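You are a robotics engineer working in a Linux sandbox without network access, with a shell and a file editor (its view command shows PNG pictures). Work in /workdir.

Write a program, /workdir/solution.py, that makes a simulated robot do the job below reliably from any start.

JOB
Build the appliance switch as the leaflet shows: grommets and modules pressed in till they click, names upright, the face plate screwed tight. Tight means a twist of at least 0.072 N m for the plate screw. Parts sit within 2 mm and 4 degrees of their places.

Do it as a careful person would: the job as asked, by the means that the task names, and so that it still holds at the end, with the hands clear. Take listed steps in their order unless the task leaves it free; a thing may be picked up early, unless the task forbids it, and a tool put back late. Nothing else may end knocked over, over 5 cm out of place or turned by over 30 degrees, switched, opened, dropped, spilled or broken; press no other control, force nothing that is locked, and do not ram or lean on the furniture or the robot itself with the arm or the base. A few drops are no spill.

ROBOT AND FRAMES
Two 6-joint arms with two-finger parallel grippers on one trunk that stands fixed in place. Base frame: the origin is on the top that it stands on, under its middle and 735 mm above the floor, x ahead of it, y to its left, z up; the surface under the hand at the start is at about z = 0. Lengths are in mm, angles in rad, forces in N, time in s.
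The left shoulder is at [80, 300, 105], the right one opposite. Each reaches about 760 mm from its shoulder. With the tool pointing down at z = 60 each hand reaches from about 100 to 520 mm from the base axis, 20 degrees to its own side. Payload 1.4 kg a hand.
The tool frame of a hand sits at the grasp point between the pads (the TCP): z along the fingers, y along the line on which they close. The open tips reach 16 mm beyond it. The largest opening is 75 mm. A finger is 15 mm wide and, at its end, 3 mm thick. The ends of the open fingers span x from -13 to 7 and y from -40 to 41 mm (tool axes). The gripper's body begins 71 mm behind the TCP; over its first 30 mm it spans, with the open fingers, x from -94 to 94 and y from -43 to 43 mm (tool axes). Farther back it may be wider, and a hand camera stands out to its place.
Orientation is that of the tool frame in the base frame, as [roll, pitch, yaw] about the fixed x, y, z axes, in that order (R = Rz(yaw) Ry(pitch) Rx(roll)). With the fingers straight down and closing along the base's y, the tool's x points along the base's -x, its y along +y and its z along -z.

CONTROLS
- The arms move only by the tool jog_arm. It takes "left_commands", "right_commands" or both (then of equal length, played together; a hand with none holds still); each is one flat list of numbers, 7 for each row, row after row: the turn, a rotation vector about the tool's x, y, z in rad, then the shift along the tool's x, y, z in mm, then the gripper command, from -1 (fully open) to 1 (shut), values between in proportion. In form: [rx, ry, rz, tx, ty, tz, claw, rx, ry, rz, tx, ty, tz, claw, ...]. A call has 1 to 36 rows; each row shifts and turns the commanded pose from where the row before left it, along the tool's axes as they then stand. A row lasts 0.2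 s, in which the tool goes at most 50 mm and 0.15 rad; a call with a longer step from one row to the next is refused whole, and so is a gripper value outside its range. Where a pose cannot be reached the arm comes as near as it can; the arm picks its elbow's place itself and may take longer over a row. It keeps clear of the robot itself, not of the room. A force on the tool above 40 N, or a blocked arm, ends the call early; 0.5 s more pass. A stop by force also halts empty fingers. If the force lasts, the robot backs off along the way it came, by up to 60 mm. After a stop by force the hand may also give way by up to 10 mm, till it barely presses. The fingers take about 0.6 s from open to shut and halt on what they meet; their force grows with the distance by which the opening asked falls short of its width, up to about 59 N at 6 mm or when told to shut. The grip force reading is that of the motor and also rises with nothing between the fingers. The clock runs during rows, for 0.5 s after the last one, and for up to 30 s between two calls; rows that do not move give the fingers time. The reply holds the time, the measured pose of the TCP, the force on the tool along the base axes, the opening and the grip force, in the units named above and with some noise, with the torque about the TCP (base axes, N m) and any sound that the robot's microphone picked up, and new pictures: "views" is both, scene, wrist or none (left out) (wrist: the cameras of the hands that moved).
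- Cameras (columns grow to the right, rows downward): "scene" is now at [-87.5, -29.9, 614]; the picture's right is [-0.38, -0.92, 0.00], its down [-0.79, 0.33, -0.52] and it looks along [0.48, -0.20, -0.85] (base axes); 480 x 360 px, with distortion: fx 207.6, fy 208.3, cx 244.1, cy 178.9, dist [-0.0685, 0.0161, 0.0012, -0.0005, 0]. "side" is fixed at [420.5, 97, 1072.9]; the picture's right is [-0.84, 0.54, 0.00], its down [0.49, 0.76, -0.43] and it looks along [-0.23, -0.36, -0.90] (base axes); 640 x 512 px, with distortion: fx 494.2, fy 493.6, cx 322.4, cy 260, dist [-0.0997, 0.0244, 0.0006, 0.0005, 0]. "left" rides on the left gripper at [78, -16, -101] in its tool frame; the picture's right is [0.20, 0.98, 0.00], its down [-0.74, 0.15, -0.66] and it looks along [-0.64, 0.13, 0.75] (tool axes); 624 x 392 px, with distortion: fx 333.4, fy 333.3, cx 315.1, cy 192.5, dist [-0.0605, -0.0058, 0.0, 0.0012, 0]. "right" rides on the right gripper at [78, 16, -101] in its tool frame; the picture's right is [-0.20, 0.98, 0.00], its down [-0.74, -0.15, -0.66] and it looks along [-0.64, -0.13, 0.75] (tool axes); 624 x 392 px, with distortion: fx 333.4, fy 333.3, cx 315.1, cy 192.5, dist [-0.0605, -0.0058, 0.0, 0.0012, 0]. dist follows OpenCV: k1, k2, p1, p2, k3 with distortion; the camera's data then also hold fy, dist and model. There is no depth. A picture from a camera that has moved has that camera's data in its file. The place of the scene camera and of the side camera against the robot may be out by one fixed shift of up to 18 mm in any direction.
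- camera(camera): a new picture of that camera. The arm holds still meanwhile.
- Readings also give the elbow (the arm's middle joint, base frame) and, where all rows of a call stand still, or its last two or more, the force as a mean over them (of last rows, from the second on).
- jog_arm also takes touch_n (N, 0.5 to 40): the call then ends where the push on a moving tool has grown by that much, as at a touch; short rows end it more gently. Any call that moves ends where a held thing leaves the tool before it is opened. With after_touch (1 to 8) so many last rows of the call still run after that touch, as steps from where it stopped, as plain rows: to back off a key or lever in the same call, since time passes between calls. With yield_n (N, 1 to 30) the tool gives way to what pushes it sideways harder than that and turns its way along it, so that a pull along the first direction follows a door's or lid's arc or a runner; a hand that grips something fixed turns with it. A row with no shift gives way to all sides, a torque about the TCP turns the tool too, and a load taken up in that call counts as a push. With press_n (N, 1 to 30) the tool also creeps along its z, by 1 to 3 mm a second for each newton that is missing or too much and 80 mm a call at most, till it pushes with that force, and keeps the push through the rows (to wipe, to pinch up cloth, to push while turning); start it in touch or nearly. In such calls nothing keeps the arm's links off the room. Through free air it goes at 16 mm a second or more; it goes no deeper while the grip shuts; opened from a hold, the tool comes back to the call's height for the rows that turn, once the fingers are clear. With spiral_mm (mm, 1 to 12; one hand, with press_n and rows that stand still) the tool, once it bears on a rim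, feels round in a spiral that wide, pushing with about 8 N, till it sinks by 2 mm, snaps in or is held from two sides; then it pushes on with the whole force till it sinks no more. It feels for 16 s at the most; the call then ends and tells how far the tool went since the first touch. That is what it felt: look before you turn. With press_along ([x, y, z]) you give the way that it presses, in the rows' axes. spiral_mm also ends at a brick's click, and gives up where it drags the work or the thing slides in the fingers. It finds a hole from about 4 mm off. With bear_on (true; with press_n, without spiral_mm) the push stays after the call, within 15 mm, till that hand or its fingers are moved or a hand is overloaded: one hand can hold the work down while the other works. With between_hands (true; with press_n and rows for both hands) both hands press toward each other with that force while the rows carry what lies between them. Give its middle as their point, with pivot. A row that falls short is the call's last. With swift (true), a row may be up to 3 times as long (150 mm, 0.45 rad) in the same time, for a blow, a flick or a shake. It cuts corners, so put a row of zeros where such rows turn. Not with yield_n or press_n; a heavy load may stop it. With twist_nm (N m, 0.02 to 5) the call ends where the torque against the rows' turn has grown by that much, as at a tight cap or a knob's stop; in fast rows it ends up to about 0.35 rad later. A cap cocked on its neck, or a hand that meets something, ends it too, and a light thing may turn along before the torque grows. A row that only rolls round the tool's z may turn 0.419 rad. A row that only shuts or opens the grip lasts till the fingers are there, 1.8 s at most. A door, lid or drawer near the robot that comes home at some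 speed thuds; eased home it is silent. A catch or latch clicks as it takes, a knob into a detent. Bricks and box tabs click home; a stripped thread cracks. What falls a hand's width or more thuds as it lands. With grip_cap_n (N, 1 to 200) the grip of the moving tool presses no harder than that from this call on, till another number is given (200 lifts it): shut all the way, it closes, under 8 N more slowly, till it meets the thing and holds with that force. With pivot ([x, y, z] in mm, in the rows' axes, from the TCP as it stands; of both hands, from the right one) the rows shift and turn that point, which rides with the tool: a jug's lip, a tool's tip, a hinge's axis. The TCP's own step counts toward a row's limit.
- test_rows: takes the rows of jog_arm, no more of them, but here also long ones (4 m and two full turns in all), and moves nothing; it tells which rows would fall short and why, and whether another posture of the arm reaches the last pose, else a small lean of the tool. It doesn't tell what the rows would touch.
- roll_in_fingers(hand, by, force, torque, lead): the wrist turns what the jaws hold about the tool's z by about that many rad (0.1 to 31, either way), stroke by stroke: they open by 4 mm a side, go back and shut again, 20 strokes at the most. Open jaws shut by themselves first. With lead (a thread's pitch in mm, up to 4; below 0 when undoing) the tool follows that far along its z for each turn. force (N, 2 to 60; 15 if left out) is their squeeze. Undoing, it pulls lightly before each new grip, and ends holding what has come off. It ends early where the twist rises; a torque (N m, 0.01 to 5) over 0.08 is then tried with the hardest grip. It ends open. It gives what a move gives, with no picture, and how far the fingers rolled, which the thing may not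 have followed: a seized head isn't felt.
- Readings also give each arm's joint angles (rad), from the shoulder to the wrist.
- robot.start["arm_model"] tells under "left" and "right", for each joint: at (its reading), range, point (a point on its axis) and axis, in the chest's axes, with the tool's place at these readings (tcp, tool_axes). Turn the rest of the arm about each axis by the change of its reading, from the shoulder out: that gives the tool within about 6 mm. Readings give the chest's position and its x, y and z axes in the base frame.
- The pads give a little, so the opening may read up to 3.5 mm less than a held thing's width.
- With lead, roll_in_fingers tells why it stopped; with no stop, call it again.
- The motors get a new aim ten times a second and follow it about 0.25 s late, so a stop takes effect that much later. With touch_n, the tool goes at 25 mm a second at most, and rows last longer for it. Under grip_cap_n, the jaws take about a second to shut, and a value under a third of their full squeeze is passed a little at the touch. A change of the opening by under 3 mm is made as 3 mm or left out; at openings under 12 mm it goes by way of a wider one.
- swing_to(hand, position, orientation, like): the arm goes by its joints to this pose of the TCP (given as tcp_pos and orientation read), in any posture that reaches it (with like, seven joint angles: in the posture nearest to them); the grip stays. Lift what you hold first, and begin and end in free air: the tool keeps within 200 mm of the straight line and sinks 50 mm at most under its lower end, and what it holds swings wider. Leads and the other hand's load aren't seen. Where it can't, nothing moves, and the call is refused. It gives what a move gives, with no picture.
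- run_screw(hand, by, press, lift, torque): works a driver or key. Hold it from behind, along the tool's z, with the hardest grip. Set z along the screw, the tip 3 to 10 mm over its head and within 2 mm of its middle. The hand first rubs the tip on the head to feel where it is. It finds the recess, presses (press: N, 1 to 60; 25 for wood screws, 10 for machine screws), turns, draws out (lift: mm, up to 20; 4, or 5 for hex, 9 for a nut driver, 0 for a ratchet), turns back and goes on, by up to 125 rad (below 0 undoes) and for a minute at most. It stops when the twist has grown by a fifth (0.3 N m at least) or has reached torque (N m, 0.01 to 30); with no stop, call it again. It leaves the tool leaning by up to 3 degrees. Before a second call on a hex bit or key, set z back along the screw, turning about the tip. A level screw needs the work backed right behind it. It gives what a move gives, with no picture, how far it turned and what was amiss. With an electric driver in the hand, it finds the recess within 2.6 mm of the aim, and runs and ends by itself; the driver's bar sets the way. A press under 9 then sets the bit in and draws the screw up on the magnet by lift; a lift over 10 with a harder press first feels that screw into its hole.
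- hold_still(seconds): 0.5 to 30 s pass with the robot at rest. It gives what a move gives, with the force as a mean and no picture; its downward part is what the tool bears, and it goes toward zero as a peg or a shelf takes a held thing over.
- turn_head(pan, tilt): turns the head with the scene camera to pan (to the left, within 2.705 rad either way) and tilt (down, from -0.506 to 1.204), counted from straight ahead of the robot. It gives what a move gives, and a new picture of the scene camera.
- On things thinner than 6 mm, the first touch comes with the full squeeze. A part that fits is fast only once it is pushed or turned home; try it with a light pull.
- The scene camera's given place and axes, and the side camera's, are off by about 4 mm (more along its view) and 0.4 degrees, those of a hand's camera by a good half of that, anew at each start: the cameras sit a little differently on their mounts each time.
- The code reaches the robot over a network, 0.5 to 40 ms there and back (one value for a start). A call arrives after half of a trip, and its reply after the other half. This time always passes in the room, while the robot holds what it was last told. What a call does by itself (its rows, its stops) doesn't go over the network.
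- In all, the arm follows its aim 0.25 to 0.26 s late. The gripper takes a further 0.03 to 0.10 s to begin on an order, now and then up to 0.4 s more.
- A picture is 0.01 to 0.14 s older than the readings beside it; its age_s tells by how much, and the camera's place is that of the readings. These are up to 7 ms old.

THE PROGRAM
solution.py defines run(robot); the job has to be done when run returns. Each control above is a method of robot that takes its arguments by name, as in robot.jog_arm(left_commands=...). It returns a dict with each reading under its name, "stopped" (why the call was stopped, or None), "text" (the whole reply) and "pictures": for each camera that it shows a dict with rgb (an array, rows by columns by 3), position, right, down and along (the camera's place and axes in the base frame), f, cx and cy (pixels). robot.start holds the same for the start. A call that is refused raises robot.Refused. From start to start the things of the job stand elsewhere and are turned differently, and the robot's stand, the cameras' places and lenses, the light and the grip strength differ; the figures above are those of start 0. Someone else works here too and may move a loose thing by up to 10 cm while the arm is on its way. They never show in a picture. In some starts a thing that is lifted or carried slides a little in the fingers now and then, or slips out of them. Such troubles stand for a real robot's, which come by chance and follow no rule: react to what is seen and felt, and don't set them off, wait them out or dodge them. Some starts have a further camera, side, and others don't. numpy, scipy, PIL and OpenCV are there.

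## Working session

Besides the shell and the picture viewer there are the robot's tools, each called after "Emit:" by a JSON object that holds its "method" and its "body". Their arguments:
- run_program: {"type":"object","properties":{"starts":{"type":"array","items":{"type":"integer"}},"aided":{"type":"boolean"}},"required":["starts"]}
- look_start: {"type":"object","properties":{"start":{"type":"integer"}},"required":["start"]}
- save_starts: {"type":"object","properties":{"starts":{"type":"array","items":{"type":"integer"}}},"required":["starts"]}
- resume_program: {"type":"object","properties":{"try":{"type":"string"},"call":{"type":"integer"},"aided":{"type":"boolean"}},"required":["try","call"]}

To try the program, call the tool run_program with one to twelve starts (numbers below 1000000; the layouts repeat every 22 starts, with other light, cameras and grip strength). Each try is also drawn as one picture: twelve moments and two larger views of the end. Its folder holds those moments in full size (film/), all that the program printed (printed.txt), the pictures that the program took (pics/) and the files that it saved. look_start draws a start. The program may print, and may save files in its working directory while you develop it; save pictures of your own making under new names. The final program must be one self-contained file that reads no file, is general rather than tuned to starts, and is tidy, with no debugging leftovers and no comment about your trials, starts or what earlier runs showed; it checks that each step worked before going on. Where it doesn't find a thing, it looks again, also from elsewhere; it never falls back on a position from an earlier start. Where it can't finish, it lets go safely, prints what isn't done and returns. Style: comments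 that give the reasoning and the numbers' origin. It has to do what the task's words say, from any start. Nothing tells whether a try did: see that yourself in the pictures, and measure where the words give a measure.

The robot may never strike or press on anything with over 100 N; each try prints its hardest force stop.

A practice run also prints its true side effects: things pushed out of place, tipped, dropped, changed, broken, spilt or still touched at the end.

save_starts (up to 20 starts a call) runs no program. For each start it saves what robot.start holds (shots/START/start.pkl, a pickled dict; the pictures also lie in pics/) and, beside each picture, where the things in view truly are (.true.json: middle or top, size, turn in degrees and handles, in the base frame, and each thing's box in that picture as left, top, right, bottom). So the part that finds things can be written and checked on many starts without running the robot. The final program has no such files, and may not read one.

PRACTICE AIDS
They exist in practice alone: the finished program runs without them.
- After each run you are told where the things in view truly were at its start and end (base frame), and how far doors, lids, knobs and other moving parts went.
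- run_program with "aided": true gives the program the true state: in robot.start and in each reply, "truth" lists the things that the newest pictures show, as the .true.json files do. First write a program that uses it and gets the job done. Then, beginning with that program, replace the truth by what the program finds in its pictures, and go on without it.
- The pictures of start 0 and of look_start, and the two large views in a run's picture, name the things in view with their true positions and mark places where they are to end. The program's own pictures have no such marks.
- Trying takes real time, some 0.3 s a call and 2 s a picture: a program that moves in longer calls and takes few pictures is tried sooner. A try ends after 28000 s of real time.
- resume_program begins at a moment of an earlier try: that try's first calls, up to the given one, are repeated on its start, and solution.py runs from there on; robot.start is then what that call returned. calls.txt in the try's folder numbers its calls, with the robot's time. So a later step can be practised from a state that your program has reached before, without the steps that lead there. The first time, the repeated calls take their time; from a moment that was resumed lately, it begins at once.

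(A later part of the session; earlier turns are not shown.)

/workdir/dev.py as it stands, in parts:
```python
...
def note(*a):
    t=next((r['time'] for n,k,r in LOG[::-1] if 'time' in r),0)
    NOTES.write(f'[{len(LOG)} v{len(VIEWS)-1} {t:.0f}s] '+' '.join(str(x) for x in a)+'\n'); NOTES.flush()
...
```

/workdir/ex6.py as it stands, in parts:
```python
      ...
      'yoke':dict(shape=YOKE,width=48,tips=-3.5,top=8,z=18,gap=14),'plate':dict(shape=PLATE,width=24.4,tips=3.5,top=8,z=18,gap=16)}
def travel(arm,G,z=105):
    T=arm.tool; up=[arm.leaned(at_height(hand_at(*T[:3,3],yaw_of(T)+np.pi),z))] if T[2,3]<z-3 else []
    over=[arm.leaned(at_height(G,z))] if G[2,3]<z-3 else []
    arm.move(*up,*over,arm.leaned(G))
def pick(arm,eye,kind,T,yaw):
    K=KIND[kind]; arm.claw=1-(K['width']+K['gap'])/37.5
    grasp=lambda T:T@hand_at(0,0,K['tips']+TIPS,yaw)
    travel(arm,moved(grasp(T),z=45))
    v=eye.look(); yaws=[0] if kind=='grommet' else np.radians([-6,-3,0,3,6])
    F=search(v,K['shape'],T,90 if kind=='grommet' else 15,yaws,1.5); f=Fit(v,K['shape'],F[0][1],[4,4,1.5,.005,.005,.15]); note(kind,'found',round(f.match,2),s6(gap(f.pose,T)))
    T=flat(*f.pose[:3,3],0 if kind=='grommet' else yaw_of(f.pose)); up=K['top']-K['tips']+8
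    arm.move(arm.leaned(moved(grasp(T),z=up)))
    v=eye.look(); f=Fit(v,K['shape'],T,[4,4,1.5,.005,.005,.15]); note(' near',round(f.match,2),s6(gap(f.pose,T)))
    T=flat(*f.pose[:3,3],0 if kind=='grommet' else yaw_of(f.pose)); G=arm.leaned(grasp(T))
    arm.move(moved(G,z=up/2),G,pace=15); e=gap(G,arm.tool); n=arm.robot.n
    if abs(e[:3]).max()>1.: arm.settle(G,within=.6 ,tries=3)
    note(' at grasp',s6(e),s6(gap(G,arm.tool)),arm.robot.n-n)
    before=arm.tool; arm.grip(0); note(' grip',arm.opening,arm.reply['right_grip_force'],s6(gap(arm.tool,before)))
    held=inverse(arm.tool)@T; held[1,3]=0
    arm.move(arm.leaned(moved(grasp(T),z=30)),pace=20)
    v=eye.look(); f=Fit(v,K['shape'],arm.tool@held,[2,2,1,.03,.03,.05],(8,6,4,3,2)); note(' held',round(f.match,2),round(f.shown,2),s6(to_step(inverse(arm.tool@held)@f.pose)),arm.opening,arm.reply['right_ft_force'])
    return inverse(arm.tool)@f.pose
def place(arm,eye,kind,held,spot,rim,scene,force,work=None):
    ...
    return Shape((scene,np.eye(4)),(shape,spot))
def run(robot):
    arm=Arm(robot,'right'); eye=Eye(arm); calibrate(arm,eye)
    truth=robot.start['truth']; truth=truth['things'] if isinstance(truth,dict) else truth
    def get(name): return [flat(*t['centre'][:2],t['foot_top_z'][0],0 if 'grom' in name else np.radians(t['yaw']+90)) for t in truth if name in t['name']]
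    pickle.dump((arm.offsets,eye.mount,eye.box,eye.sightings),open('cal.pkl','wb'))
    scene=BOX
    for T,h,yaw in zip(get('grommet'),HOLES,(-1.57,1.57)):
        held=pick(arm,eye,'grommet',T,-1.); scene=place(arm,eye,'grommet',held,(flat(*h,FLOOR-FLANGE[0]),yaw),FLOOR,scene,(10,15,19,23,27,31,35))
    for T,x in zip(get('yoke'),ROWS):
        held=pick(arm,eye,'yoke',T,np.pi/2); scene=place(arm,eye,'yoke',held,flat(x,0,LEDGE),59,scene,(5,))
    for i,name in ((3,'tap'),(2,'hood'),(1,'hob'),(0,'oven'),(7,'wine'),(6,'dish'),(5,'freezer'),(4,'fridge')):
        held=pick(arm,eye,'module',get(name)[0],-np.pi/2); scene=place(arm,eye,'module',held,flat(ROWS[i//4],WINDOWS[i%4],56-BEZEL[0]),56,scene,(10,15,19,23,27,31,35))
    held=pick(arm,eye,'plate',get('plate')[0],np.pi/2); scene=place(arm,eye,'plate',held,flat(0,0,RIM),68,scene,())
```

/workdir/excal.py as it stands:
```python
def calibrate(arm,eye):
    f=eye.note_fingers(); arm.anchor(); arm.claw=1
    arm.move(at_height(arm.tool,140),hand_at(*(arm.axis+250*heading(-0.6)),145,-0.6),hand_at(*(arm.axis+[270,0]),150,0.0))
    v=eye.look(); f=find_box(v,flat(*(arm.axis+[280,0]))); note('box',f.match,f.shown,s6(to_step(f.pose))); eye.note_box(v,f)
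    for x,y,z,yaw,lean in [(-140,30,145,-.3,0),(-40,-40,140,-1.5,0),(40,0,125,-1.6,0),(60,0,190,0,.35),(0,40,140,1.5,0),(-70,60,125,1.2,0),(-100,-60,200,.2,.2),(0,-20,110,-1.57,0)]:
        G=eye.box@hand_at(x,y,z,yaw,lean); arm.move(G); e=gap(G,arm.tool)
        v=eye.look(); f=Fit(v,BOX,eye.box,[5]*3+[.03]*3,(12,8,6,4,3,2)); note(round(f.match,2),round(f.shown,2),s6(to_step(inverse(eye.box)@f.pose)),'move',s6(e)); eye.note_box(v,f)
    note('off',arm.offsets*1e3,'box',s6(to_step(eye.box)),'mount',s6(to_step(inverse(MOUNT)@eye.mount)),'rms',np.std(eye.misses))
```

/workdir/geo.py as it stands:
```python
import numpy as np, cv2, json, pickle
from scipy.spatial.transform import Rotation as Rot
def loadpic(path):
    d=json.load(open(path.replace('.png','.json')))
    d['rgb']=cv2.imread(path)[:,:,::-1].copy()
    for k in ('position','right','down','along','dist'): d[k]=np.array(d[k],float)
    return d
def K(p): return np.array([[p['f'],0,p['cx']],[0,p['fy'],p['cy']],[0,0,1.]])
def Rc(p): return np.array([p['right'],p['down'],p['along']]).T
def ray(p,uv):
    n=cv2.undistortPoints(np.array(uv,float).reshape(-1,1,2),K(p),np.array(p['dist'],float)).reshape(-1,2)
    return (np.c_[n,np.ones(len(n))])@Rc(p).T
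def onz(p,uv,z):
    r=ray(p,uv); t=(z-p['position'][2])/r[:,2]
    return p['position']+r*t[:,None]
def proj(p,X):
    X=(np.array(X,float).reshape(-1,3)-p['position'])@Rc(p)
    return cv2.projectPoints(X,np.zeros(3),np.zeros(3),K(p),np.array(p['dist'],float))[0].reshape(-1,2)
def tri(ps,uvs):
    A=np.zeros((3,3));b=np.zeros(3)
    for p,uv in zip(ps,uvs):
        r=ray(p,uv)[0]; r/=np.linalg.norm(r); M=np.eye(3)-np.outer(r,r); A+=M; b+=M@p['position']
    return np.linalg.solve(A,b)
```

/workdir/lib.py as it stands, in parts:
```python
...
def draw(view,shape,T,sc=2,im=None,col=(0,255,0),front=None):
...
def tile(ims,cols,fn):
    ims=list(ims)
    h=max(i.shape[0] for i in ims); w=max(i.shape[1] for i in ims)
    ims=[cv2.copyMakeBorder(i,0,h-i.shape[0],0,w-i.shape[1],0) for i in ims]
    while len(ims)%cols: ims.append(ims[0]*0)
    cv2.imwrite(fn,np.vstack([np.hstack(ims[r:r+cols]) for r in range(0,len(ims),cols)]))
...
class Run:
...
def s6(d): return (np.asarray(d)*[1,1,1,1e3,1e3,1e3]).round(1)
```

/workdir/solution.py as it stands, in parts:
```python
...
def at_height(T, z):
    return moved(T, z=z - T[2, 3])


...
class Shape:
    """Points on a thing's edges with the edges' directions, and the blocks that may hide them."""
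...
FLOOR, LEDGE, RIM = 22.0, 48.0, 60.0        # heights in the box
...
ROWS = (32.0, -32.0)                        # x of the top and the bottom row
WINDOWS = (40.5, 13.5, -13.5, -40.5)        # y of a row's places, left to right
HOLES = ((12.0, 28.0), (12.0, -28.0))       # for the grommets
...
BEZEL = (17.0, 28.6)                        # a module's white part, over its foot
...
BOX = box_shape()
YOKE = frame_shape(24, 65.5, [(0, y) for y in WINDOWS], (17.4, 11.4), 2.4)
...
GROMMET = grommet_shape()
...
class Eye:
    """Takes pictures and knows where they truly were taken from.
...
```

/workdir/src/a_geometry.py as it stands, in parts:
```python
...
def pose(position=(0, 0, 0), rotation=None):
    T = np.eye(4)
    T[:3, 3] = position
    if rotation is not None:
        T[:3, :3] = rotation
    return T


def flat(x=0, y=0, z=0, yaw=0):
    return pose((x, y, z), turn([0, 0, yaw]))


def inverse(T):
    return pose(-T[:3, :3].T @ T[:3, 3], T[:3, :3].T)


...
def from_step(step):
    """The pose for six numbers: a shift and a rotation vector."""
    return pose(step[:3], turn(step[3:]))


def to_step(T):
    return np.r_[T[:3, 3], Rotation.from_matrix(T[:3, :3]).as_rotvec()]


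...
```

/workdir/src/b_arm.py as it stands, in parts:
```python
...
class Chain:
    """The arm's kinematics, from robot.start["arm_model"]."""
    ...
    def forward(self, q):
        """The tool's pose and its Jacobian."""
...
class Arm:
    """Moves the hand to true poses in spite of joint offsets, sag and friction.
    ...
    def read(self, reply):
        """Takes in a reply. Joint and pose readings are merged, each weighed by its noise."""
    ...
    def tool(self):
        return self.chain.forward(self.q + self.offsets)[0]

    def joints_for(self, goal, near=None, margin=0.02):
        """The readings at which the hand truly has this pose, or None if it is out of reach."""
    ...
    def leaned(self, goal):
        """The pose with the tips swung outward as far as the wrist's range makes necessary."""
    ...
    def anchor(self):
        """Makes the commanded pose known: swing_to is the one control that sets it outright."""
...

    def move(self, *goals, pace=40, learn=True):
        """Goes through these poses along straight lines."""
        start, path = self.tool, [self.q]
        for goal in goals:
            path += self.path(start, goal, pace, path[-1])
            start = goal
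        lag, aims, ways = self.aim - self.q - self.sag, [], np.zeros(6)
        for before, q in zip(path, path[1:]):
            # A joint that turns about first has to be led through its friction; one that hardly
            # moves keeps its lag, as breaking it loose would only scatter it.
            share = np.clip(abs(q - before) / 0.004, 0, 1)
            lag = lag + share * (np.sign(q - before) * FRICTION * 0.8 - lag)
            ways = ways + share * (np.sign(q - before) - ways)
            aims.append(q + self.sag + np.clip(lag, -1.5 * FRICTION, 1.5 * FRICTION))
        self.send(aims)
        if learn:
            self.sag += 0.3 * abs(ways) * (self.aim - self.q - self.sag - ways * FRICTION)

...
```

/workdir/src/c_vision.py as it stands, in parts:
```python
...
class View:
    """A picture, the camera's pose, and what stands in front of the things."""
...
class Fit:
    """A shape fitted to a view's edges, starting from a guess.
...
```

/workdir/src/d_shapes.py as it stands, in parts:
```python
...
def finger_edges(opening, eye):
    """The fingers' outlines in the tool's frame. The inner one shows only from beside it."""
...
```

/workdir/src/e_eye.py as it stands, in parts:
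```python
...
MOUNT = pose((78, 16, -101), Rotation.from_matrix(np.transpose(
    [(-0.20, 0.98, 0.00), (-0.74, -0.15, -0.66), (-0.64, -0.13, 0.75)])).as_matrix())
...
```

Emit:
{"method": "run_program", "body": {"starts": [0,2], "aided": true}}

```text
start 0: the program ran to its end; ended at 108 s after 64 calls; force stops 1, the hardest at 42 N; side effects: gs box is still touched; picture: runs/014_start0/film.png
truly, at the start (base frame, mm): grid yoke middle [147.0, -56.0, 22.0], turned -100.0 degrees; grid yoke middle [224.0, -70.0, 22.0], turned -100.0 degrees; face plate middle [349.0, -92.0, 22.0], turned -100.0 degrees; cable grommet middle [335.0, -464.0, 8.0], turned -77.0 degrees; cable grommet middle [274.0, -518.0, 8.0], turned -63.0 degrees; oven switch module middle [326.0, -525.0, 17.0], turned -88.0 degrees; hob switch module middle [182.0, -574.0, 17.0], turned -104.0 degrees; hood switch module middle [322.0, -610.0, 17.0], turned -99.0 degrees; boiling tap switch module middle [181.0, -350.0, 17.0], turned -89.0 degrees; fridge switch module middle [234.0, -668.0, 17.0], turned -106.0 degrees; freezer switch module middle [253.0, -584.0, 17.0], turned -104.0 degrees; dishwasher switch module middle [178.0, -419.0, 17.0], turned -100.0 degrees; wine cooler switch module middle [255.0, -462.0, 17.0], turned -103.0 degrees; leg socket middle [356.0, 243.0, 28.0], turned -90.0 degrees; levelling foot middle [465.0, 243.0, 21.0], turned -90.0 degrees; socket block middle [310.0, 243.0, 9.0], turned -90.0 degrees
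truly, at the end (base frame, mm): grid yoke middle [147.0, -56.0, 22.0], turned -100.0 degrees; grid yoke middle [224.0, -70.0, 22.0], turned -100.0 degrees; face plate middle [349.0, -92.0, 22.0], turned -100.0 degrees; cable grommet middle [412.0, -447.0, 8.0], turned -73.0 degrees; cable grommet middle [274.0, -518.0, 8.0], turned -63.0 degrees; oven switch module middle [323.0, -531.0, 17.0], turned -88.0 degrees; hob switch module middle [171.0, -587.0, 17.0], turned -106.0 degrees; hood switch module middle [313.0, -608.0, 17.0], turned -99.0 degrees; boiling tap switch module middle [181.0, -350.0, 17.0], turned -89.0 degrees; fridge switch module middle [227.0, -676.0, 17.0], turned -106.0 degrees; freezer switch module middle [248.0, -590.0, 17.0], turned -106.0 degrees; dishwasher switch module middle [178.0, -419.0, 17.0], turned -100.0 degrees; wine cooler switch module middle [252.0, -468.0, 17.0], turned -103.0 degrees; plate screw middle [478.0, -485.0, 21.0], turned -94.0 degrees; switch back box middle [252.0, -556.0, 64.0], turned -55.0 degrees; leg socket middle [356.0, 243.0, 28.0], turned -90.0 degrees
Traceback (most recent call last):
  File "solution.py", line 856, in run
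    try: _run(Rec(robot))
         ~~~~^^^^^^^^^^^^
  File "solution.py", line 816, in run
    held=pick(arm,eye,'grommet',T,-1.); scene=place(arm,eye,'grommet',held,(flat(*h,FLOOR-FLANGE[0]),yaw),FLOOR,scene,(10,15,19,23,27,31,35))
  File "solution.py", line 771, in pick
    if abs(e[:3]).max()>1.: arm.settle(G,within=.6 ,tries=3)
                            ~~~~~~~~~~^^^^^^^^^^^^^^^^^^^^^^
  File "solution.py", line 291, in settle
    self.shake(self.q + change, used)
    ~~~~~~~~~~^^^^^^^^^^^^^^^^^^^^^^^
  File "solution.py", line 253, in shake
    self.send([aim + swing * size * (-1) ** k for k, size in enumerate(np.linspace(2.8, 0.9, 10))]
    ~~~~~~~~~^^^^^^^^^^^^^^^^^^^^^^^^^^^^^^^^^^^^^^^^^^^^^^^^^^^^^^^^^^^^^^^^^^^^^^^^^^^^^^^^^^^^^
  File "solution.py", line 845, in send
    try: _send(s,aims,**k)
         ~~~~~^^^^^^^^^^^^
  File "solution.py", line 206, in send
    raise Failed(f"the arm was stopped: {self.reply['stopped'] or 'out of reach'}")
<run_path>.Failed: the arm was stopped: stopped in row 3 (right hand): the force on the tool passed its limit at 42 N (the readings are from after the stop); the commanded pose is now the measured one

start 2: the program ran to its end; ended at 217 s after 136 calls; force stops 0; side effects: none; picture: runs/014_start2/film.png
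truly, at the start (base frame, mm): grid yoke middle [231.0, -61.0, 22.0], turned -95.0 degrees; grid yoke middle [309.0, -68.0, 22.0], turned -95.0 degrees; face plate middle [435.0, -80.0, 22.0], turned -95.0 degrees; cable grommet middle [355.0, -454.0, 8.0], turned -118.0 degrees; cable grommet middle [367.0, -529.0, 8.0], turned -89.0 degrees; oven switch module middle [299.0, -499.0, 17.0], turned -99.0 degrees; hob switch module middle [178.0, -482.0, 17.0], turned -104.0 degrees; hood switch module middle [368.0, -639.0, 17.0], turned -69.0 degrees; boiling tap switch module middle [192.0, -431.0, 17.0], turned -118.0 degrees; fridge switch module middle [193.0, -596.0, 17.0], turned -104.0 degrees; freezer switch module middle [259.0, -594.0, 17.0], turned -90.0 degrees; dishwasher switch module middle [237.0, -515.0, 17.0], turned -95.0 degrees; wine cooler switch module middle [297.0, -453.0, 17.0], turned -85.0 degrees; leg socket middle [356.0, 243.0, 28.0], turned -90.0 degrees; levelling foot middle [465.0, 243.0, 21.0], turned -90.0 degrees; socket block middle [310.0, 243.0, 9.0], turned -90.0 degrees
truly, at the end (base frame, mm): grid yoke middle [387.0, -296.0, 52.0], turned -90.0 degrees; grid yoke middle [323.0, -296.0, 52.0], turned -90.0 degrees; face plate middle [435.0, -80.0, 22.0], turned -95.0 degrees; cable grommet middle [367.0, -267.0, 23.0], turned -151.0 degrees; cable grommet middle [367.0, -323.0, 23.0], turned 59.0 degrees; oven switch module middle [299.0, -499.0, 17.0], turned -99.0 degrees; hob switch module middle [178.0, -482.0, 17.0], turned -104.0 degrees; hood switch module middle [368.0, -639.0, 17.0], turned -69.0 degrees; boiling tap switch module middle [192.0, -431.0, 17.0], turned -118.0 degrees; fridge switch module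 middle [193.0, -596.0, 17.0], turned -104.0 degrees; freezer switch module middle [259.0, -594.0, 17.0], turned -90.0 degrees; dishwasher switch module middle [237.0, -515.0, 17.0], turned -95.0 degrees; wine cooler switch module middle [297.0, -453.0, 17.0], turned -85.0 degrees; switch back box middle [355.0, -295.0, 31.0], turned -90.0 degrees; leg socket middle [356.0, 243.0, 28.0], turned -90.0 degrees; levelling foot middle [465.0, 243.0, 21.0], turned -90.0 degrees
Traceback (most recent call last):
  File "solution.py", line 856, in run
    try: _run(Rec(robot))
         ~~~~^^^^^^^^^^^^
  File "solution.py", line 820, in run
    held=pick(arm,eye,'module',get(name)[0],-np.pi/2); scene=place(arm,eye,'module',held,flat(ROWS[i//4],WINDOWS[i%4],56-BEZEL[0]),56,scene,(10,15,19,23,27,31,35))
  File "solution.py", line 763, in pick
    travel(arm,moved(grasp(T),z=45))
    ~~~~~~^^^^^^^^^^^^^^^^^^^^^^^^^^
  File "solution.py", line 759, in travel
    arm.move(*up,*over,arm.leaned(G))
    ~~~~~~~~^^^^^^^^^^^^^^^^^^^^^^^^^
  File "solution.py", line 235, in move
    path += self.path(start, goal, pace, path[-1])
            ~~~~~~~~~^^^^^^^^^^^^^^^^^^^^^^^^^^^^^
  File "solution.py", line 227, in path
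    raise Failed("a pose on the way is out of reach")
<run_path>.Failed: a pose on the way is out of reach
```

```bash
cd /workdir && tail -n +11 runs/014_start0/notes.txt | cut -c1-190; echo; tail -n +11 runs/014_start2/notes.txt | cut -c1-190 | grep -v -E "settle|hover"
```

```text
[22 v9 37s] grommet found 0.81 [  0.9  -2.3   0.   -0.2   0.5 -87.9]
[24 v10 38s]  near 0.04 [ 0.3  1.8 -0.1  0.   0.1  0. ]
[28 v10 48s]  at grasp [-0.7 -0.7 -1.7  3.4  2.9 -0.8] [ 0.4 -0.3 -0.4 -1.  -0.5 -0.6] 3
[29 v10 49s]  grip 0.0 38.9 [-0.  -0.3 -0.  -0.2 -0.5 -1.2]
[31 v11 50s]  held 0.04 0.65 [-0.2 -0.4  0.1 -0.4  0.7 -0. ] 0.0 [0.8, 0.4, -2.6]
[33 v12 54s]  hover 0.29 [ 0.6 -0.2  0.2  2.1 18.3 -0.1] box 0.91 0.64 [ 0.   0.5 -0.1  1.2 -0.9  1.4] goal 
[35 v12 59s]  settle True 2
[36 v13 59s]  hover 0.22 [ -2.8   2.5  -0.2 103.8  26.    0.3] box 0.94 0.59 [ 0.4 -0.4  0.4  3.1 -1.5 -2.7] goal [  2.2  -2.    0.8 -99.8  32.8  -4.4]
[38 v13 65s]  settle True 2
[39 v14 65s]  hover 0.16 [  1.3  -1.4   0.1 -25.9 -22.5   0.1] box 0.91 0.62 [ 0.2 -0.9  0.1 -0.   1.4 -3.3] goal [-0.3  0.6 -0.4 30.8  8.1 -0.7]
[43 v14 76s]  settle True 4
[44 v14 78s]  sunk [-0.9 -0.   2.5 -4.3 15.3 -2.2] rim 7.0 [-5.3, -0.6, -0.2] 
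[45 v14 79s]  down [ 1.2  0.1 -0.1 -2.1  3.  -1.4] [4.0, -0.3, 1.4] 
[46 v14 80s]  push 10 [ -4.7  -2.8  -7.8 -14.7  22.9  -4.3] [1.3, 1.3, 5.6] 
[47 v14 81s]  push 15 [ -3.9  -1.4 -10.7  -9.4  17.2  -2.7] [0.9, -0.1, 13.1] 
[48 v14 83s]  push 19 [ -3.7   0.2 -13.3  -7.2  15.5   2.6] [-4.1, 1.8, 15.0] 
[49 v14 84s]  push 23 [ -3.9   1.6 -16.   -2.6  18.2   3.8] [-0.5, 1.9, 20.3] 
[50 v14 85s]  push 27 [ -5.9   1.3 -17.9  -3.   24.    3.2] [0.1, 0.9, 26.3] 
[51 v14 86s]  push 31 [ -7.2   1.4 -21.2  -4.3  34.7   4.3] [0.6, 2.0, 28.7] 
[52 v14 87s]  push 35 [ -7.2   1.4 -21.6  -4.3  34.6   4.4] [0.4, 1.8, 35.4] 
[53 v14 88s]  eased [ -3.9   3.4 -14.5   5.   15.2   6.6]
[57 v15 96s]  result 0.04 0.92 [ -1.7   0.1   0.5  -1.6 -11.    0.1]
[59 v16 100s] grommet found 0.59 [-25.8 -42.7   0.9   2.2   0.6   8.1]
[61 v17 102s]  near 0.42 [-0.9  0.1  0.3 -0.3  0.1 -0.2]

[22 v9 37s] grommet found 0.96 [-14.4   1.4  -0.9   0.6   0.8  39. ]
[24 v10 38s]  near 0.91 [-0.6  0.3  1.6  1.2 -0.  -0.4]
[28 v10 48s]  at grasp [ 0.4  1.1  1.5 -2.8 -5.2 -1.1] [ 0.2 -0.2 -0.7 -2.8  1.2  1.3] 3
[29 v10 49s]  grip 24.4 58.3 [ 0.9 -0.3 -0.  -2.2 -3.6  0.5]
[31 v11 50s]  held 0.93 0.75 [-0.3  0.2  0.  -3.   0.8  0. ] 24.4 [0.2, -0.1, -2.6]
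[43 v14 75s]  sunk [-0.9 -0.   4.9  1.3  8.   2.1] rim 7.0 [-1.7, 0.5, 2.7] 
[44 v14 76s]  down [-0.7  0.1  0.4  0.2  3.  -5.5] [-0.9, -0.1, 5.6] 
[45 v14 77s]  push 10 [-1.2 -1.7 -0.4 -3.9  4.9 -6.3] [0.7, 0.4, 9.8] 
[46 v14 78s]  push 15 [-1.5 -1.7 -1.3 -6.1  4.8 -5.5] [2.4, 0.3, 14.6] 
[47 v14 79s]  push 19 [-1.6 -2.2 -2.6 -6.5  4.5 -6.3] [-1.3, 0.7, 17.0] snap
[48 v14 80s]  eased [-0.4 -1.   0.   0.2 -1.6 -7.7]
[52 v15 84s]  result 0.97 0.95 [-0.2 -0.7 -1.7  6.9 -6.6  0.1]
[54 v16 87s] grommet found 1.0 [-14.    0.8  -0.1   0.9   0.6   2.5]
[56 v17 88s]  near 0.88 [-0.1  1.1  1.3  0.9  0.   1.9]
[61 v17 101s]  at grasp [ 0.9  0.2 -2.4  1.9 -1.4 -1.2] [ 0.3  0.1  1.  -6.5 -4.2 -0.7] 4
[62 v17 102s]  grip 24.4 57.9 [-0.   0.5  0.1  0.3  1.3  0.9]
[64 v18 103s]  held 0.95 0.73 [-0.7  0.8  0.2 -5.1 10.6  0.1] 24.4 [-0.2, -0.6, -1.6]
[75 v21 128s]  sunk [-1.1 -0.6  5.  -2.   5.5 -6.8] rim 7.0 [-4.7, 0.0, -0.1] 
[76 v21 129s]  down [-0.3 -0.3  0.6 -1.   2.3 -4.2] [-0.5, 0.4, 3.7] 
[77 v21 130s]  push 10 [-0.8  0.6 -0.4  3.5  3.1 -3.3] [2.7, -0.2, 10.1] 
[78 v21 131s]  push 15 [-0.9  1.4 -2.   6.5  3.  -0.4] [2.2, 0.5, 12.9] snap
[79 v21 132s]  eased [-0.5  0.6 -0.5 -0.2  1.5  1.2]
[83 v22 136s]  result 0.99 0.95 [ 0.1  0.7 -1.6 -6.6  0.5 -0.1]
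[85 v23 140s] yoke found 0.94 [-14.5   3.1   3.2   8.2   2.5   2.2]
[87 v24 141s]  near 0.99 [-0.4  0.2 -0.5 12.3  3.2  0.6]
[89 v24 145s]  at grasp [ 0.9 -0.7 -1.9 -7.7 -0.8  0.7] [ 0.3  0.5  0.7  3.9  0.5 -1.7] 1
[90 v24 147s]  grip 47.2 57.1 [ 0.1 -0.3 -0.  -0.9  0.9 -1.5]
[92 v25 148s]  held 0.98 0.83 [-0.1 -1.2  0.6 14.6 10.  -2.2] 47.2 [1.1, 0.2, -2.6]
[106 v28 179s]  sunk [-0.5  0.7  8.2  5.9 10.4 -1.7] rim 11.0 [-2.7, -1.6, -0.1] 
[107 v28 180s]  down [ 0.4  0.3  0.2  1.5  3.8 -0.1] [0.9, -0.6, 2.3] 
[108 v28 181s]  push 5 [-0.1  0.2 -0.5  8.2  6.  -2.3] [-1.7, -0.5, 2.3] 
[109 v28 182s]  eased [ 0.1 -0.9  0.3  4.8  4.3 -4. ]
[113 v29 185s]  result 0.98 0.86 [ 0.3 -0.7  0.3  0.   1.3 -3.3]
[115 v30 188s] yoke found 0.98 [-15.    4.1   2.6   9.9   1.7   4. ]
[117 v31 190s]  near 0.99 [-0.2 -0.2  0.6 12.2  2.6 -2.2]
[120 v31 197s]  at grasp [-0.4 -0.8 -2.4 -4.7  6.9 -1.9] [ 0.2  0.2 -0.1  4.4 -3.6 -0. ] 2
[121 v31 198s]  grip 47.2 57.9 [-0.2 -0.  -0.  -0.4  0.3  0.2]
[123 v32 199s]  held 0.99 0.82 [ 0.  -1.4 -0.6 14.8  5.9 -0.7] 47.2 [0.0, 0.0, -2.3]
[129 v34 210s]  sunk [-1.2  0.3  6.1  2.3 22.7  0.3] rim 11.0 [-0.3, -0.5, 0.8] 
[130 v34 211s]  down [-0.9  0.8  0.5  2.5  3.8 -0.9] [3.9, 0.4, 1.4] 
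[131 v34 212s]  push 5 [-1.1  0.8 -0.4  8.2  3.4 -2.5] [0.4, 0.3, 4.7] 
[132 v34 214s]  eased [-0.7  0.2  0.2  5.   1.  -2.7]
[136 v35 217s]  result 0.97 0.86 [-0.2 -0.1 -0.4  0.2 -2.2 -2.6]
```

View /workdir/runs/014_start0/film.png

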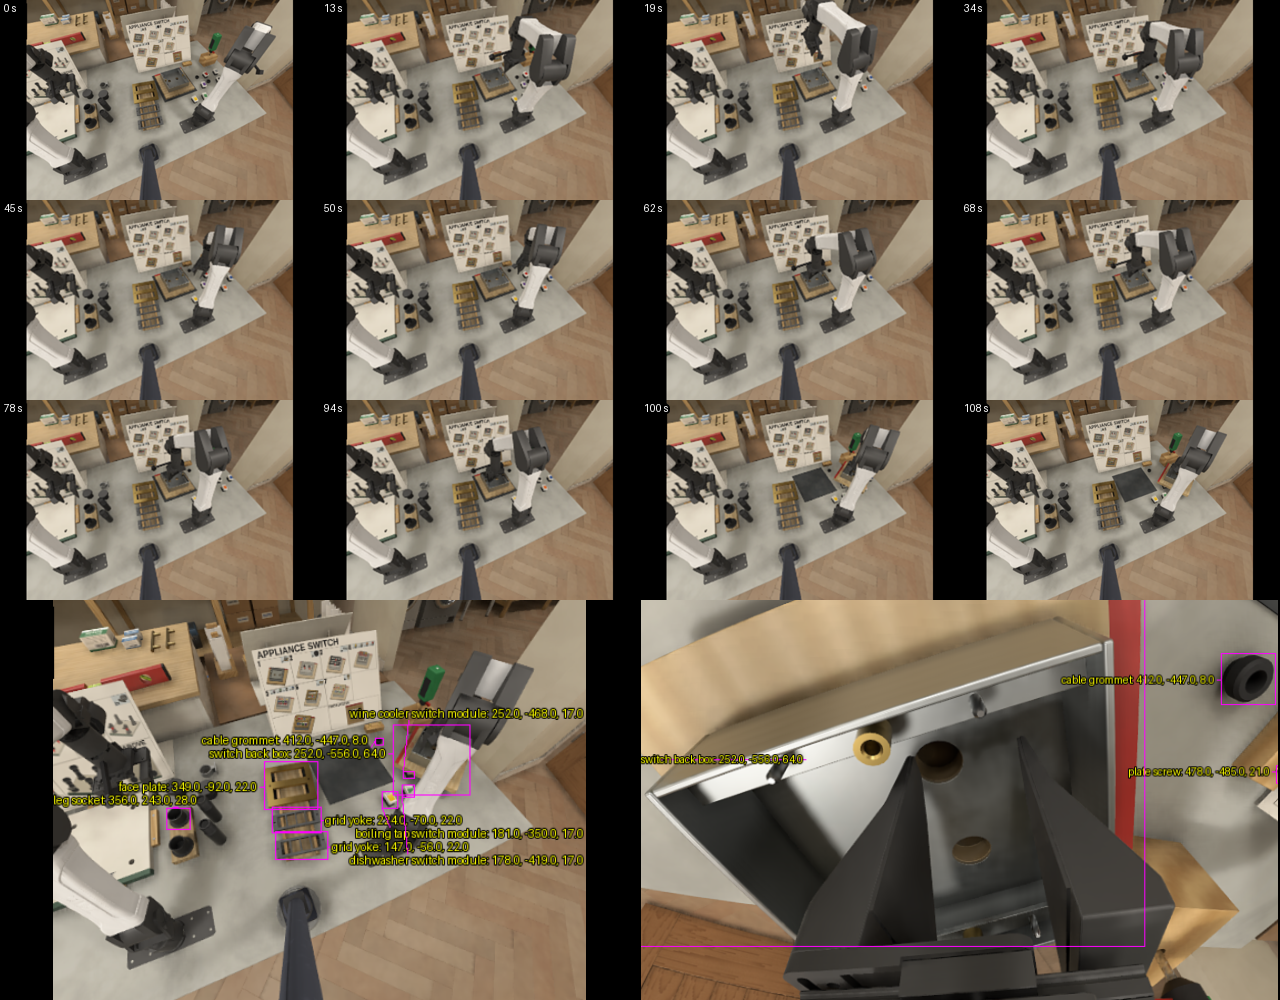

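```bash
cd /workdir && head -10 runs/014_start2/notes.txt | cut -c1-200; python3 - <<'E'
from lib import *
for d in ('014_start0','014_start2','012'):
    r=Run(d); st=r.start; print(st['chest position'],st['arm_model']['right']['point'][0])
    c=Chain(st,'right'); print(c.points[0],c.tool[:3,3],st['right_tcp_pos'])
E
```

```text
[4 v0 5s] box 0.9869281045751634 0.7463414634146341 [ 363.  -295.2    2.   -10.9  -54.2   32.1]
[6 v1 9s] 0.98 0.63 [ 1.   3.1  1.6 -1.  -0.9 -1.7] move [-0.4  0.6 -0.  -0.9 -4.5 -4.7]
[8 v2 13s] 0.97 0.49 [ 0.9 -2.2 -0.4 -3.5 -0.8 -3.9] move [-0.7  0.2  0.7  6.4  2.2 -3.8]
[10 v3 14s] 0.94 0.62 [ 0.5  1.1  0.6  0.8 -2.9  2.2] move [ 1.5 -0.6 -0.   1.2  4.  -1.3]
[12 v4 19s] 0.66 0.18 [ 1.2 -1.9  0.8 -7.7 -1.9 23.9] move [-0.1  1.7  1.6  0.6 -5.1  3.7]
[14 v5 24s] 0.99 0.5 [ 0.6 -0.2  0.2  4.6  0.7  1.5] move [ 1.1  1.4  1.3  3.9 -9.5  1.5]
[16 v6 26s] 0.99 0.57 [ 0.1  0.7 -0.5  4.1  0.  -1.4] move [-0.9  0.7  0.2 -1.   1.8  0.8]
[18 v7 29s] 0.95 0.8 [ 1.3 -1.8 -0.1 -2.4  0.6 -4.9] move [ 0.7  0.2 -0.4  4.   1.5 -1.6]
[20 v8 34s] 0.93 0.5 [-0.8  0.3 -0.6 -1.8  2.3 -1. ] move [ 0.1 -0.2  0.1 -1.2  0.7  0.8]
[20 v8 34s] off [  0.    -4.95  19.15  40.93 -11.79  24.03] box [ 341.8 -291.3    0.     0.     0.     6.9] mount [ 0.4  1.9 -8.1 -0.5 -0.7  0.8] rms 1.2965166976852203
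[0.0, 0.0, 104.9] [60.0, -300.0, -40.9]
[  60. -300.   64.] [ 190.4 -629.4  117. ] [190.6, -629.6, 117.0]
[0.1, -0.2, 104.9] [60.0, -300.0, -40.9]
[  60.1 -300.2   64. ] [ 189.4 -628.9  117.5] [189.3, -628.7, 117.4]
[0.0, 0.0, 104.9] [60.0, -300.0, -40.9]
[  60. -300.   64.] [ 190.4 -629.4  117. ] [190.6, -629.6, 117.0]
```

```bash
cd /workdir && cat > t5.py <<'E'
from lib import *
for d in ('014_start0','014_start2'):
    r=Run(d); off,mount,box,S=pickle.load(open(r.d+'/cal.pkl','rb')); c=Chain(r.start,'right')
    print(d,len(S),[s[0] is None for s in S], s6(to_step(inverse(MOUNT)@inverse(S[0][1]))))
    for fix in (0,1):
        spread=np.array([0.002 if not fix else .03]+[0.03]*5+[2.5]*3+[0.006]*3)
        def misses(x):
            m,out=MOUNT@from_step(x[6:12]),[x[:12]/spread,(x[12:]-[355,-295,0])/([.3,.3,.003] if fix else 1e3)]
            for q,seen,w in S:
                thing=np.eye(4) if q is None else inverse(c.forward(q+x[:6])[0])@flat(x[12],x[13],0,x[14])
                out.append(w@to_step(inverse(seen)@inverse(m)@thing))
            return np.concatenate(out)
        R=optimize.least_squares(misses,np.r_[np.zeros(12),355,-295,0],x_scale=np.r_[spread,5,5,.02],loss='soft_l1',f_scale=2.)
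        x=R.x; print(' fix',fix,'cost',round(R.cost,1),x[:6]*1e3,s6(x[6:12]),x[12:], 'sd',np.sqrt(np.diag(np.linalg.inv(R.jac.T@R.jac)))[12:14]); print('   fingers',R.fun[15:21])
E
python3 t5.py; python3 - <<'E'
from lib import *
ims=[]
for d in ('014_start0','014_start2'):
    r=Run(d); f=sorted(glob.glob(r.d+'/pics/*_right.png'))[1]; v=View(loadpic(f),MOUNT); sh=finger_edges(75,MOUNT[:3,3])
    F=Fit(v,sh,np.eye(4),[2.5]*3+[0.005]*3,(10,8,6,4,3,2)); print(f,F.match,s6(to_step(F.pose))); ims.append(draw(v,sh,F.pose,1.5))
tile(ims,2,'v/a.png')
E
```

```text
014_start0 10 [True, False, False, False, False, False, False, False, False, False] [-1.9 -0.4 -0.4 -3.6  0.   4.3]
 fix 0 cost 21.3 [ -0.    -4.94   9.3  -11.27 -12.9  -46.52] [-1.8 -0.2 -0.4 -2.2 -0.7  4. ] [ 355.87 -294.07    0.01] sd [0.6  0.63]
   fingers [ 0.67  0.1   0.03 -0.14 -0.71 -0.07]
 fix 1 cost 23.0 [ -3.37  -7.4   11.83 -11.09 -12.85 -45.52] [-1.8 -0.2 -0.3 -2.3 -0.7  4.1] [ 355.19 -295.1     0.  ] sd [0.28 0.3 ]
   fingers [ 0.95  0.18  0.01 -0.1  -0.67 -0.09]
014_start2 10 [True, False, False, False, False, False, False, False, False, False] [ 0.2  1.7 -8.2 -2.5  0.3  0.9]
 fix 0 cost 40.8 [ -0.    -4.95  19.15  40.93 -11.79  24.03] [ 0.4  1.9 -8.1 -0.5 -0.7  0.8] [ 341.84 -291.35    0.01] sd [0.6  0.61]
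   fingers [ 0.31 -0.41 -0.19  0.02 -0.91 -0.16]
 fix 1 cost 116.5 [-12.65   5.55   8.52  40.43 -11.95  22.48] [ 0.4  1.8 -8.2 -0.4 -0.6  0.5] [ 344.8  -294.89   -0.  ] sd [0.75 0.3 ]
   fingers [-0.57 -0.54 -0.08 -0.12 -0.99 -0.08]
/workdir/runs/014_start0/pics/001_right.png 0.9814814814814815 [-0.5  1.8  0.4  2.1  4.1 -3.2]
/workdir/runs/014_start2/pics/001_right.png 0.9814814814814815 [-3.7 -1.   7.5  0.3  2.6 -0.5]
```

View /workdir/v/a.png

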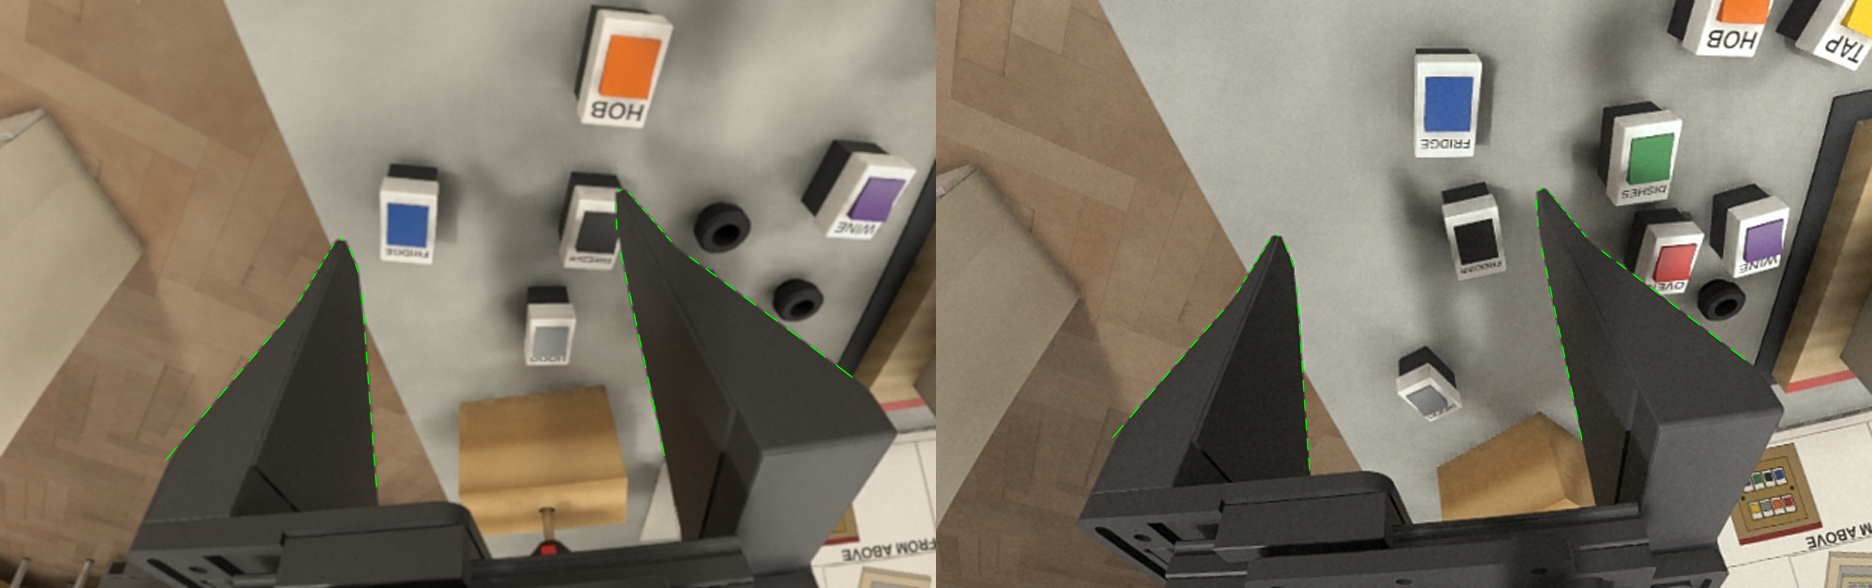

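```bash
cd /workdir && python3 - <<'E'
from lib import *
for s in list(range(24))+[44,45]:
    st=pickle.load(open(f'shots/{s}/start.pkl','rb')); p=st['pictures']['right']
    T=pose(st['right_tcp_pos'],Rotation.from_euler('xyz',st['right_orientation']).as_matrix())
    C=pose(p['position'],Rotation.from_matrix(np.transpose([p['right'],p['down'],p['along']])).as_matrix())
    M=inverse(T)@C
    v=View(p,MOUNT); F=Fit(v,finger_edges(st['right_opening'],MOUNT[:3,3]),np.eye(4),[4]*3+[0.005]*3,(14,10,8,6,4,3,2))
    print(s,s6(to_step(inverse(MOUNT)@M)),round(p['f'],1),round(p['cx'],1),round(p['cy'],1),p['rgb'].shape[:2],'| fingers',round(F.match,2),s6(to_step(inverse(MOUNT)@inverse(F.pose)@MOUNT)),st['chest position'])
E
```

```text
0 [ 0.5 -1.3  0.8  0.3 -4.8  1.6] 333.4 315.1 192.5 (392, 624) | fingers 0.98 [-1.9 -0.3 -0.4 -3.4  0.2  4.2] [0.0, 0.0, 104.9]
1 [ 0.2 -1.1  0.6  1.2 -2.6  4.7] 333.4 315.1 192.5 (392, 624) | fingers 0.98 [ 1.4  0.9 -1.  -7.1 -2.   1.2] [0.1, -0.0, 104.9]
2 [ 0.3 -0.8  0.6  1.4 -2.9  1.9] 333.4 315.1 192.5 (392, 624) | fingers 0.98 [ 0.2  1.7 -8.2 -2.4  0.2  0.9] [0.1, -0.2, 104.9]
3 [ 0.1 -0.8  0.6  1.1 -1.9  2.9] 333.4 315.1 192.5 (392, 624) | fingers 1.0 [-2.3 -0.1 -2.9  2.3  0.3  1.1] [0.0, -0.0, 105.0]
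4 [-0.  -0.9  0.9 -0.6 -3.1  2.4] 333.4 315.1 192.5 (392, 624) | fingers 0.98 [ 0.8  1.1 -2.1 -1.2 -0.4  3.1] [-0.0, -0.2, 105.0]
5 [ 0.4 -1.   0.7  1.  -2.1  3.1] 333.4 315.1 192.5 (392, 624) | fingers 0.96 [ 2.1  0.7 -3.4 -2.7 -2.2 -0.6] [0.0, 0.1, 105.2]
6 [ 0.2 -0.6  0.6  1.3 -2.   1. ] 333.4 315.1 192.5 (392, 624) | fingers 0.96 [-0.1 -0.1 -4.8  1.3 -2.  -0.1] [-0.0, -0.1, 105.1]
7 [ 0.2 -1.1  0.5  1.3 -2.2  3.7] 333.4 315.1 192.5 (392, 624) | fingers 0.98 [-0.  -1.4 -1.9 -2.2  1.2  2.1] [-0.1, 0.0, 105.0]
8 [ 0.2 -1.1  0.9  1.4 -4.4  3. ] 333.4 315.1 192.5 (392, 624) | fingers 0.96 [-2.7  2.4  1.2  2.2 -1.5  1.9] [-0.0, -0.2, 104.9]
9 [-0.1 -1.3  1.   0.8 -2.   2.6] 333.4 315.1 192.5 (392, 624) | fingers 0.96 [-0.5  0.5  0.8  0.9 -1.1  1. ] [-0.1, -0.0, 105.1]
10 [ 0.  -0.7  0.5  1.4 -2.2  4.5] 333.4 315.1 192.5 (392, 624) | fingers 0.96 [ 2.   2.  -2.1 -3.1 -1.2  2.8] [0.1, 0.1, 105.1]
11 [ 0.3 -0.9  0.8 -0.3 -1.6  1.9] 333.4 315.1 192.5 (392, 624) | fingers 0.96 [ 0.1  0.1  3.  -1.6  0.9  3.4] [-0.0, 0.1, 104.9]
12 [-0.  -0.8  0.7  1.6 -2.9  6.5] 333.4 315.1 192.5 (392, 624) | fingers 0.98 [ 1.7  1.6 -4.3 -1.6  4.1  2.5] [-0.0, -0.0, 105.0]
13 [ 0.2 -1.2  0.7  1.1 -3.2  2.3] 333.4 315.1 192.5 (392, 624) | fingers 0.96 [-0.9 -1.9 -4.1 -5.   0.1  5.1] [-0.1, 0.0, 104.9]
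14 [ 0.4 -1.   1.1  1.4 -1.7  5.1] 333.4 315.1 192.5 (392, 624) | fingers 0.96 [ 2.5  0.9 -1.7  0.3  2.   2.6] [0.0, -0.1, 105.0]
15 [ 0.2 -1.1  1.   1.6 -2.8  2.9] 333.4 315.1 192.5 (392, 624) | fingers 0.93 [ 0.5  2.3  3.6 -1.1 -0.7  8. ] [0.2, -0.1, 104.9]
16 [ 0.4 -1.1  0.8  1.  -3.5  2.9] 333.4 315.1 192.5 (392, 624) | fingers 0.96 [-1.7 -2.  -3.9 -3.1 -1.4  4.2] [0.0, -0.0, 105.0]
17 [ 0.1 -0.9  0.7  1.7 -3.5  4.1] 333.4 315.1 192.5 (392, 624) | fingers 0.94 [-0.9  3.   0.8 -5.4  0.1  6. ] [0.3, 0.0, 105.2]
18 [ 0.1 -1.2  1.  -0.1 -4.   2.6] 333.4 315.1 192.5 (392, 624) | fingers 0.96 [ 1.3  1.8 -2.2 -0.6  2.5  5.3] [0.0, 0.0, 105.2]
19 [ 0.3 -0.8  1.   2.  -3.1  2. ] 333.4 315.1 192.5 (392, 624) | fingers 0.98 [ 1.4 -1.2  0.2 -0.6 -0.6  3.8] [0.1, 0.0, 105.0]
20 [-0.  -1.   1.   0.3  0.2  2.6] 333.4 315.1 192.5 (392, 624) | fingers 0.96 [ 1.6 -3.6 -2.7 -1.  -0.7  2.6] [-0.1, -0.1, 104.9]
21 [ 0.1 -1.3  1.  -0.3 -2.   2.4] 333.4 315.1 192.5 (392, 624) | fingers 0.98 [-0.2 -1.5 -0.1 -4.5  1.9  2.8] [0.1, -0.1, 105.0]
22 [ 0.4 -1.   1.   1.9 -2.9  2.8] 333.4 315.1 192.5 (392, 624) | fingers 0.96 [-0.6  0.8  0.3 -5.8 -4.3 -0.2] [0.3, -0.1, 104.9]
23 [ 0.4 -1.2  0.8  1.8 -1.6  0.8] 333.4 315.1 192.5 (392, 624) | fingers 0.96 [-0.9  1.1  2.3 -2.8  3.2  3.6] [0.1, 0.1, 105.1]
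44 [ 0.3 -1.   0.6  2.3 -5.3  3.1] 333.4 315.1 192.5 (392, 624) | fingers 0.96 [-1.3  0.2 -0.7  2.3 -1.6  5.4] [-0.1, -0.0, 105.1]
45 [-0.1 -1.   0.4  0.2 -2.7  1.6] 333.4 315.1 192.5 (392, 624) | fingers 0.94 [-1.6 -1.   1.2 -5.1  0.3  0.4] [0.2, 0.1, 105.0]
```

```bash
cd /workdir && python3 - <<'E'
import re
s=open('src/b_arm.py').read()
old=s[s.index("    def move(self, *goals"):s.index("        lag, aims, ways = ")]
new='''    def move(self, *goals, pace=40, learn=True):
        """Goes through these poses along straight lines."""
        start, path = self.tool, [self.q]
        for goal in goals:
            path += self.path(start, goal, pace, path[-1])
            start = goal
        self.follow(path, learn)

    def arc(self, start, end):
        """Joint angles from one posture to another, eased at both ends."""
        rows = int(np.ceil(max(abs(end - start) / [0.08, 0.06, 0.06, 0.1, 0.1, 0.1]) * np.pi / 2)) + 1
        return [start + (end - start) * (1 - np.cos(k * np.pi / rows)) / 2 for k in range(1, rows + 1)]

    def follow(self, path, learn=True):
'''
s=s.replace(old,new)
open('src/b_arm.py','w').write(s)
s=open('ex6.py').read()
old=s[s.index("def travel"):s.index("def pick")]
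new='''def travel(arm,G,z=105):
    T=arm.tool; path=[arm.q]
    if T[2,3]<z-3: path+=arm.path(T,arm.leaned(at_height(T,z)),40,arm.q)
    O=arm.leaned(at_height(G,max(z,G[2,3]))); path+=arc(arm,path[-1],arm.joints_for(O))
    if G[2,3]<z-3: path+=arm.path(O,arm.leaned(G),40,path[-1])
    arm.follow(path)
def arc(arm,a,b):
    A,B=arm.chain.forward(a)[0],arm.chain.forward(b)[0]
    ps=[arm.chain.forward(a+(b-a)*k/10)[0] for k in range(11)]; st=np.array([to_step(inverse(p)@q) for p,q in zip(ps,ps[1:])])
    rows=int(np.ceil(max(np.linalg.norm(st[:,:3],axis=1).max()*10/40,np.linalg.norm(st[:,3:],axis=1).max()*10/.13)*np.pi/2))+1
    return [a+(b-a)*(1-np.cos(k*np.pi/rows))/2 for k in range(1,rows+1)]
def restore(robot,d):
    L=pickle.load(open(f'/workdir/runs/{d}/log.pkl','rb')); robot.start={**L['start'],**robot.start}; robot.start['arm_model']=L['start']['arm_model']; robot.start['chest position']=L['start']['chest position']
    arm=Arm(robot,'right'); eye=Eye(arm); arm.offsets,eye.mount,eye.box,eye.sightings=pickle.load(open(f'/workdir/runs/{d}/cal.pkl','rb'))
    arm.sag=L['moves'][-1][5]; arm.claw=1-arm.opening/37.5
    return arm,eye,L['start']['truth']
'''
s=s.replace(old,new)
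open('ex6.py','w').write(s[:s.index('def run(robot)')])
open('ex7.py','w').write('''def run(robot):
    note(list(robot.start.keys()))
    arm,eye,truth=restore(robot,'014_start2'); arm.anchor()
    truth=truth['things'] if isinstance(truth,dict) else truth
    def get(name): return [flat(t['centre'][0]-14,t['centre'][1]+2,t['foot_top_z'][0],0 if 'grom' in name else np.radians(t['yaw']+90)) for t in truth if name in t['name']]
    scene=Shape((BOX,np.eye(4)),*[(GROMMET,flat(*h,15)) for h in HOLES],*[(YOKE,flat(x,0,LEDGE)) for x in ROWS])
    for i,name in ((3,'tap'),(2,'hood'),(1,'hob'),(0,'oven'),(7,'wine'),(6,'dish'),(5,'freezer'),(4,'fridge')):
        held=pick(arm,eye,'module',get(name)[0],-np.pi/2); scene=place(arm,eye,'module',held,flat(ROWS[i//4],WINDOWS[i%4],56-BEZEL[0]),56,scene,(10,15,19,23,27,31,35))
    held=pick(arm,eye,'plate',get('plate')[0],np.pi/2); scene=place(arm,eye,'plate',held,flat(0,0,RIM),68,scene,())
''')
E
cat src/*.py excal.py ex6.py ex7.py dev.py > solution.py; tail -3 runs/014_start2/calls.txt | cut -c1-200
```

```text
134 215.7 s jog_arm
135 216.8 s jog_arm
136 216.8 s camera
```

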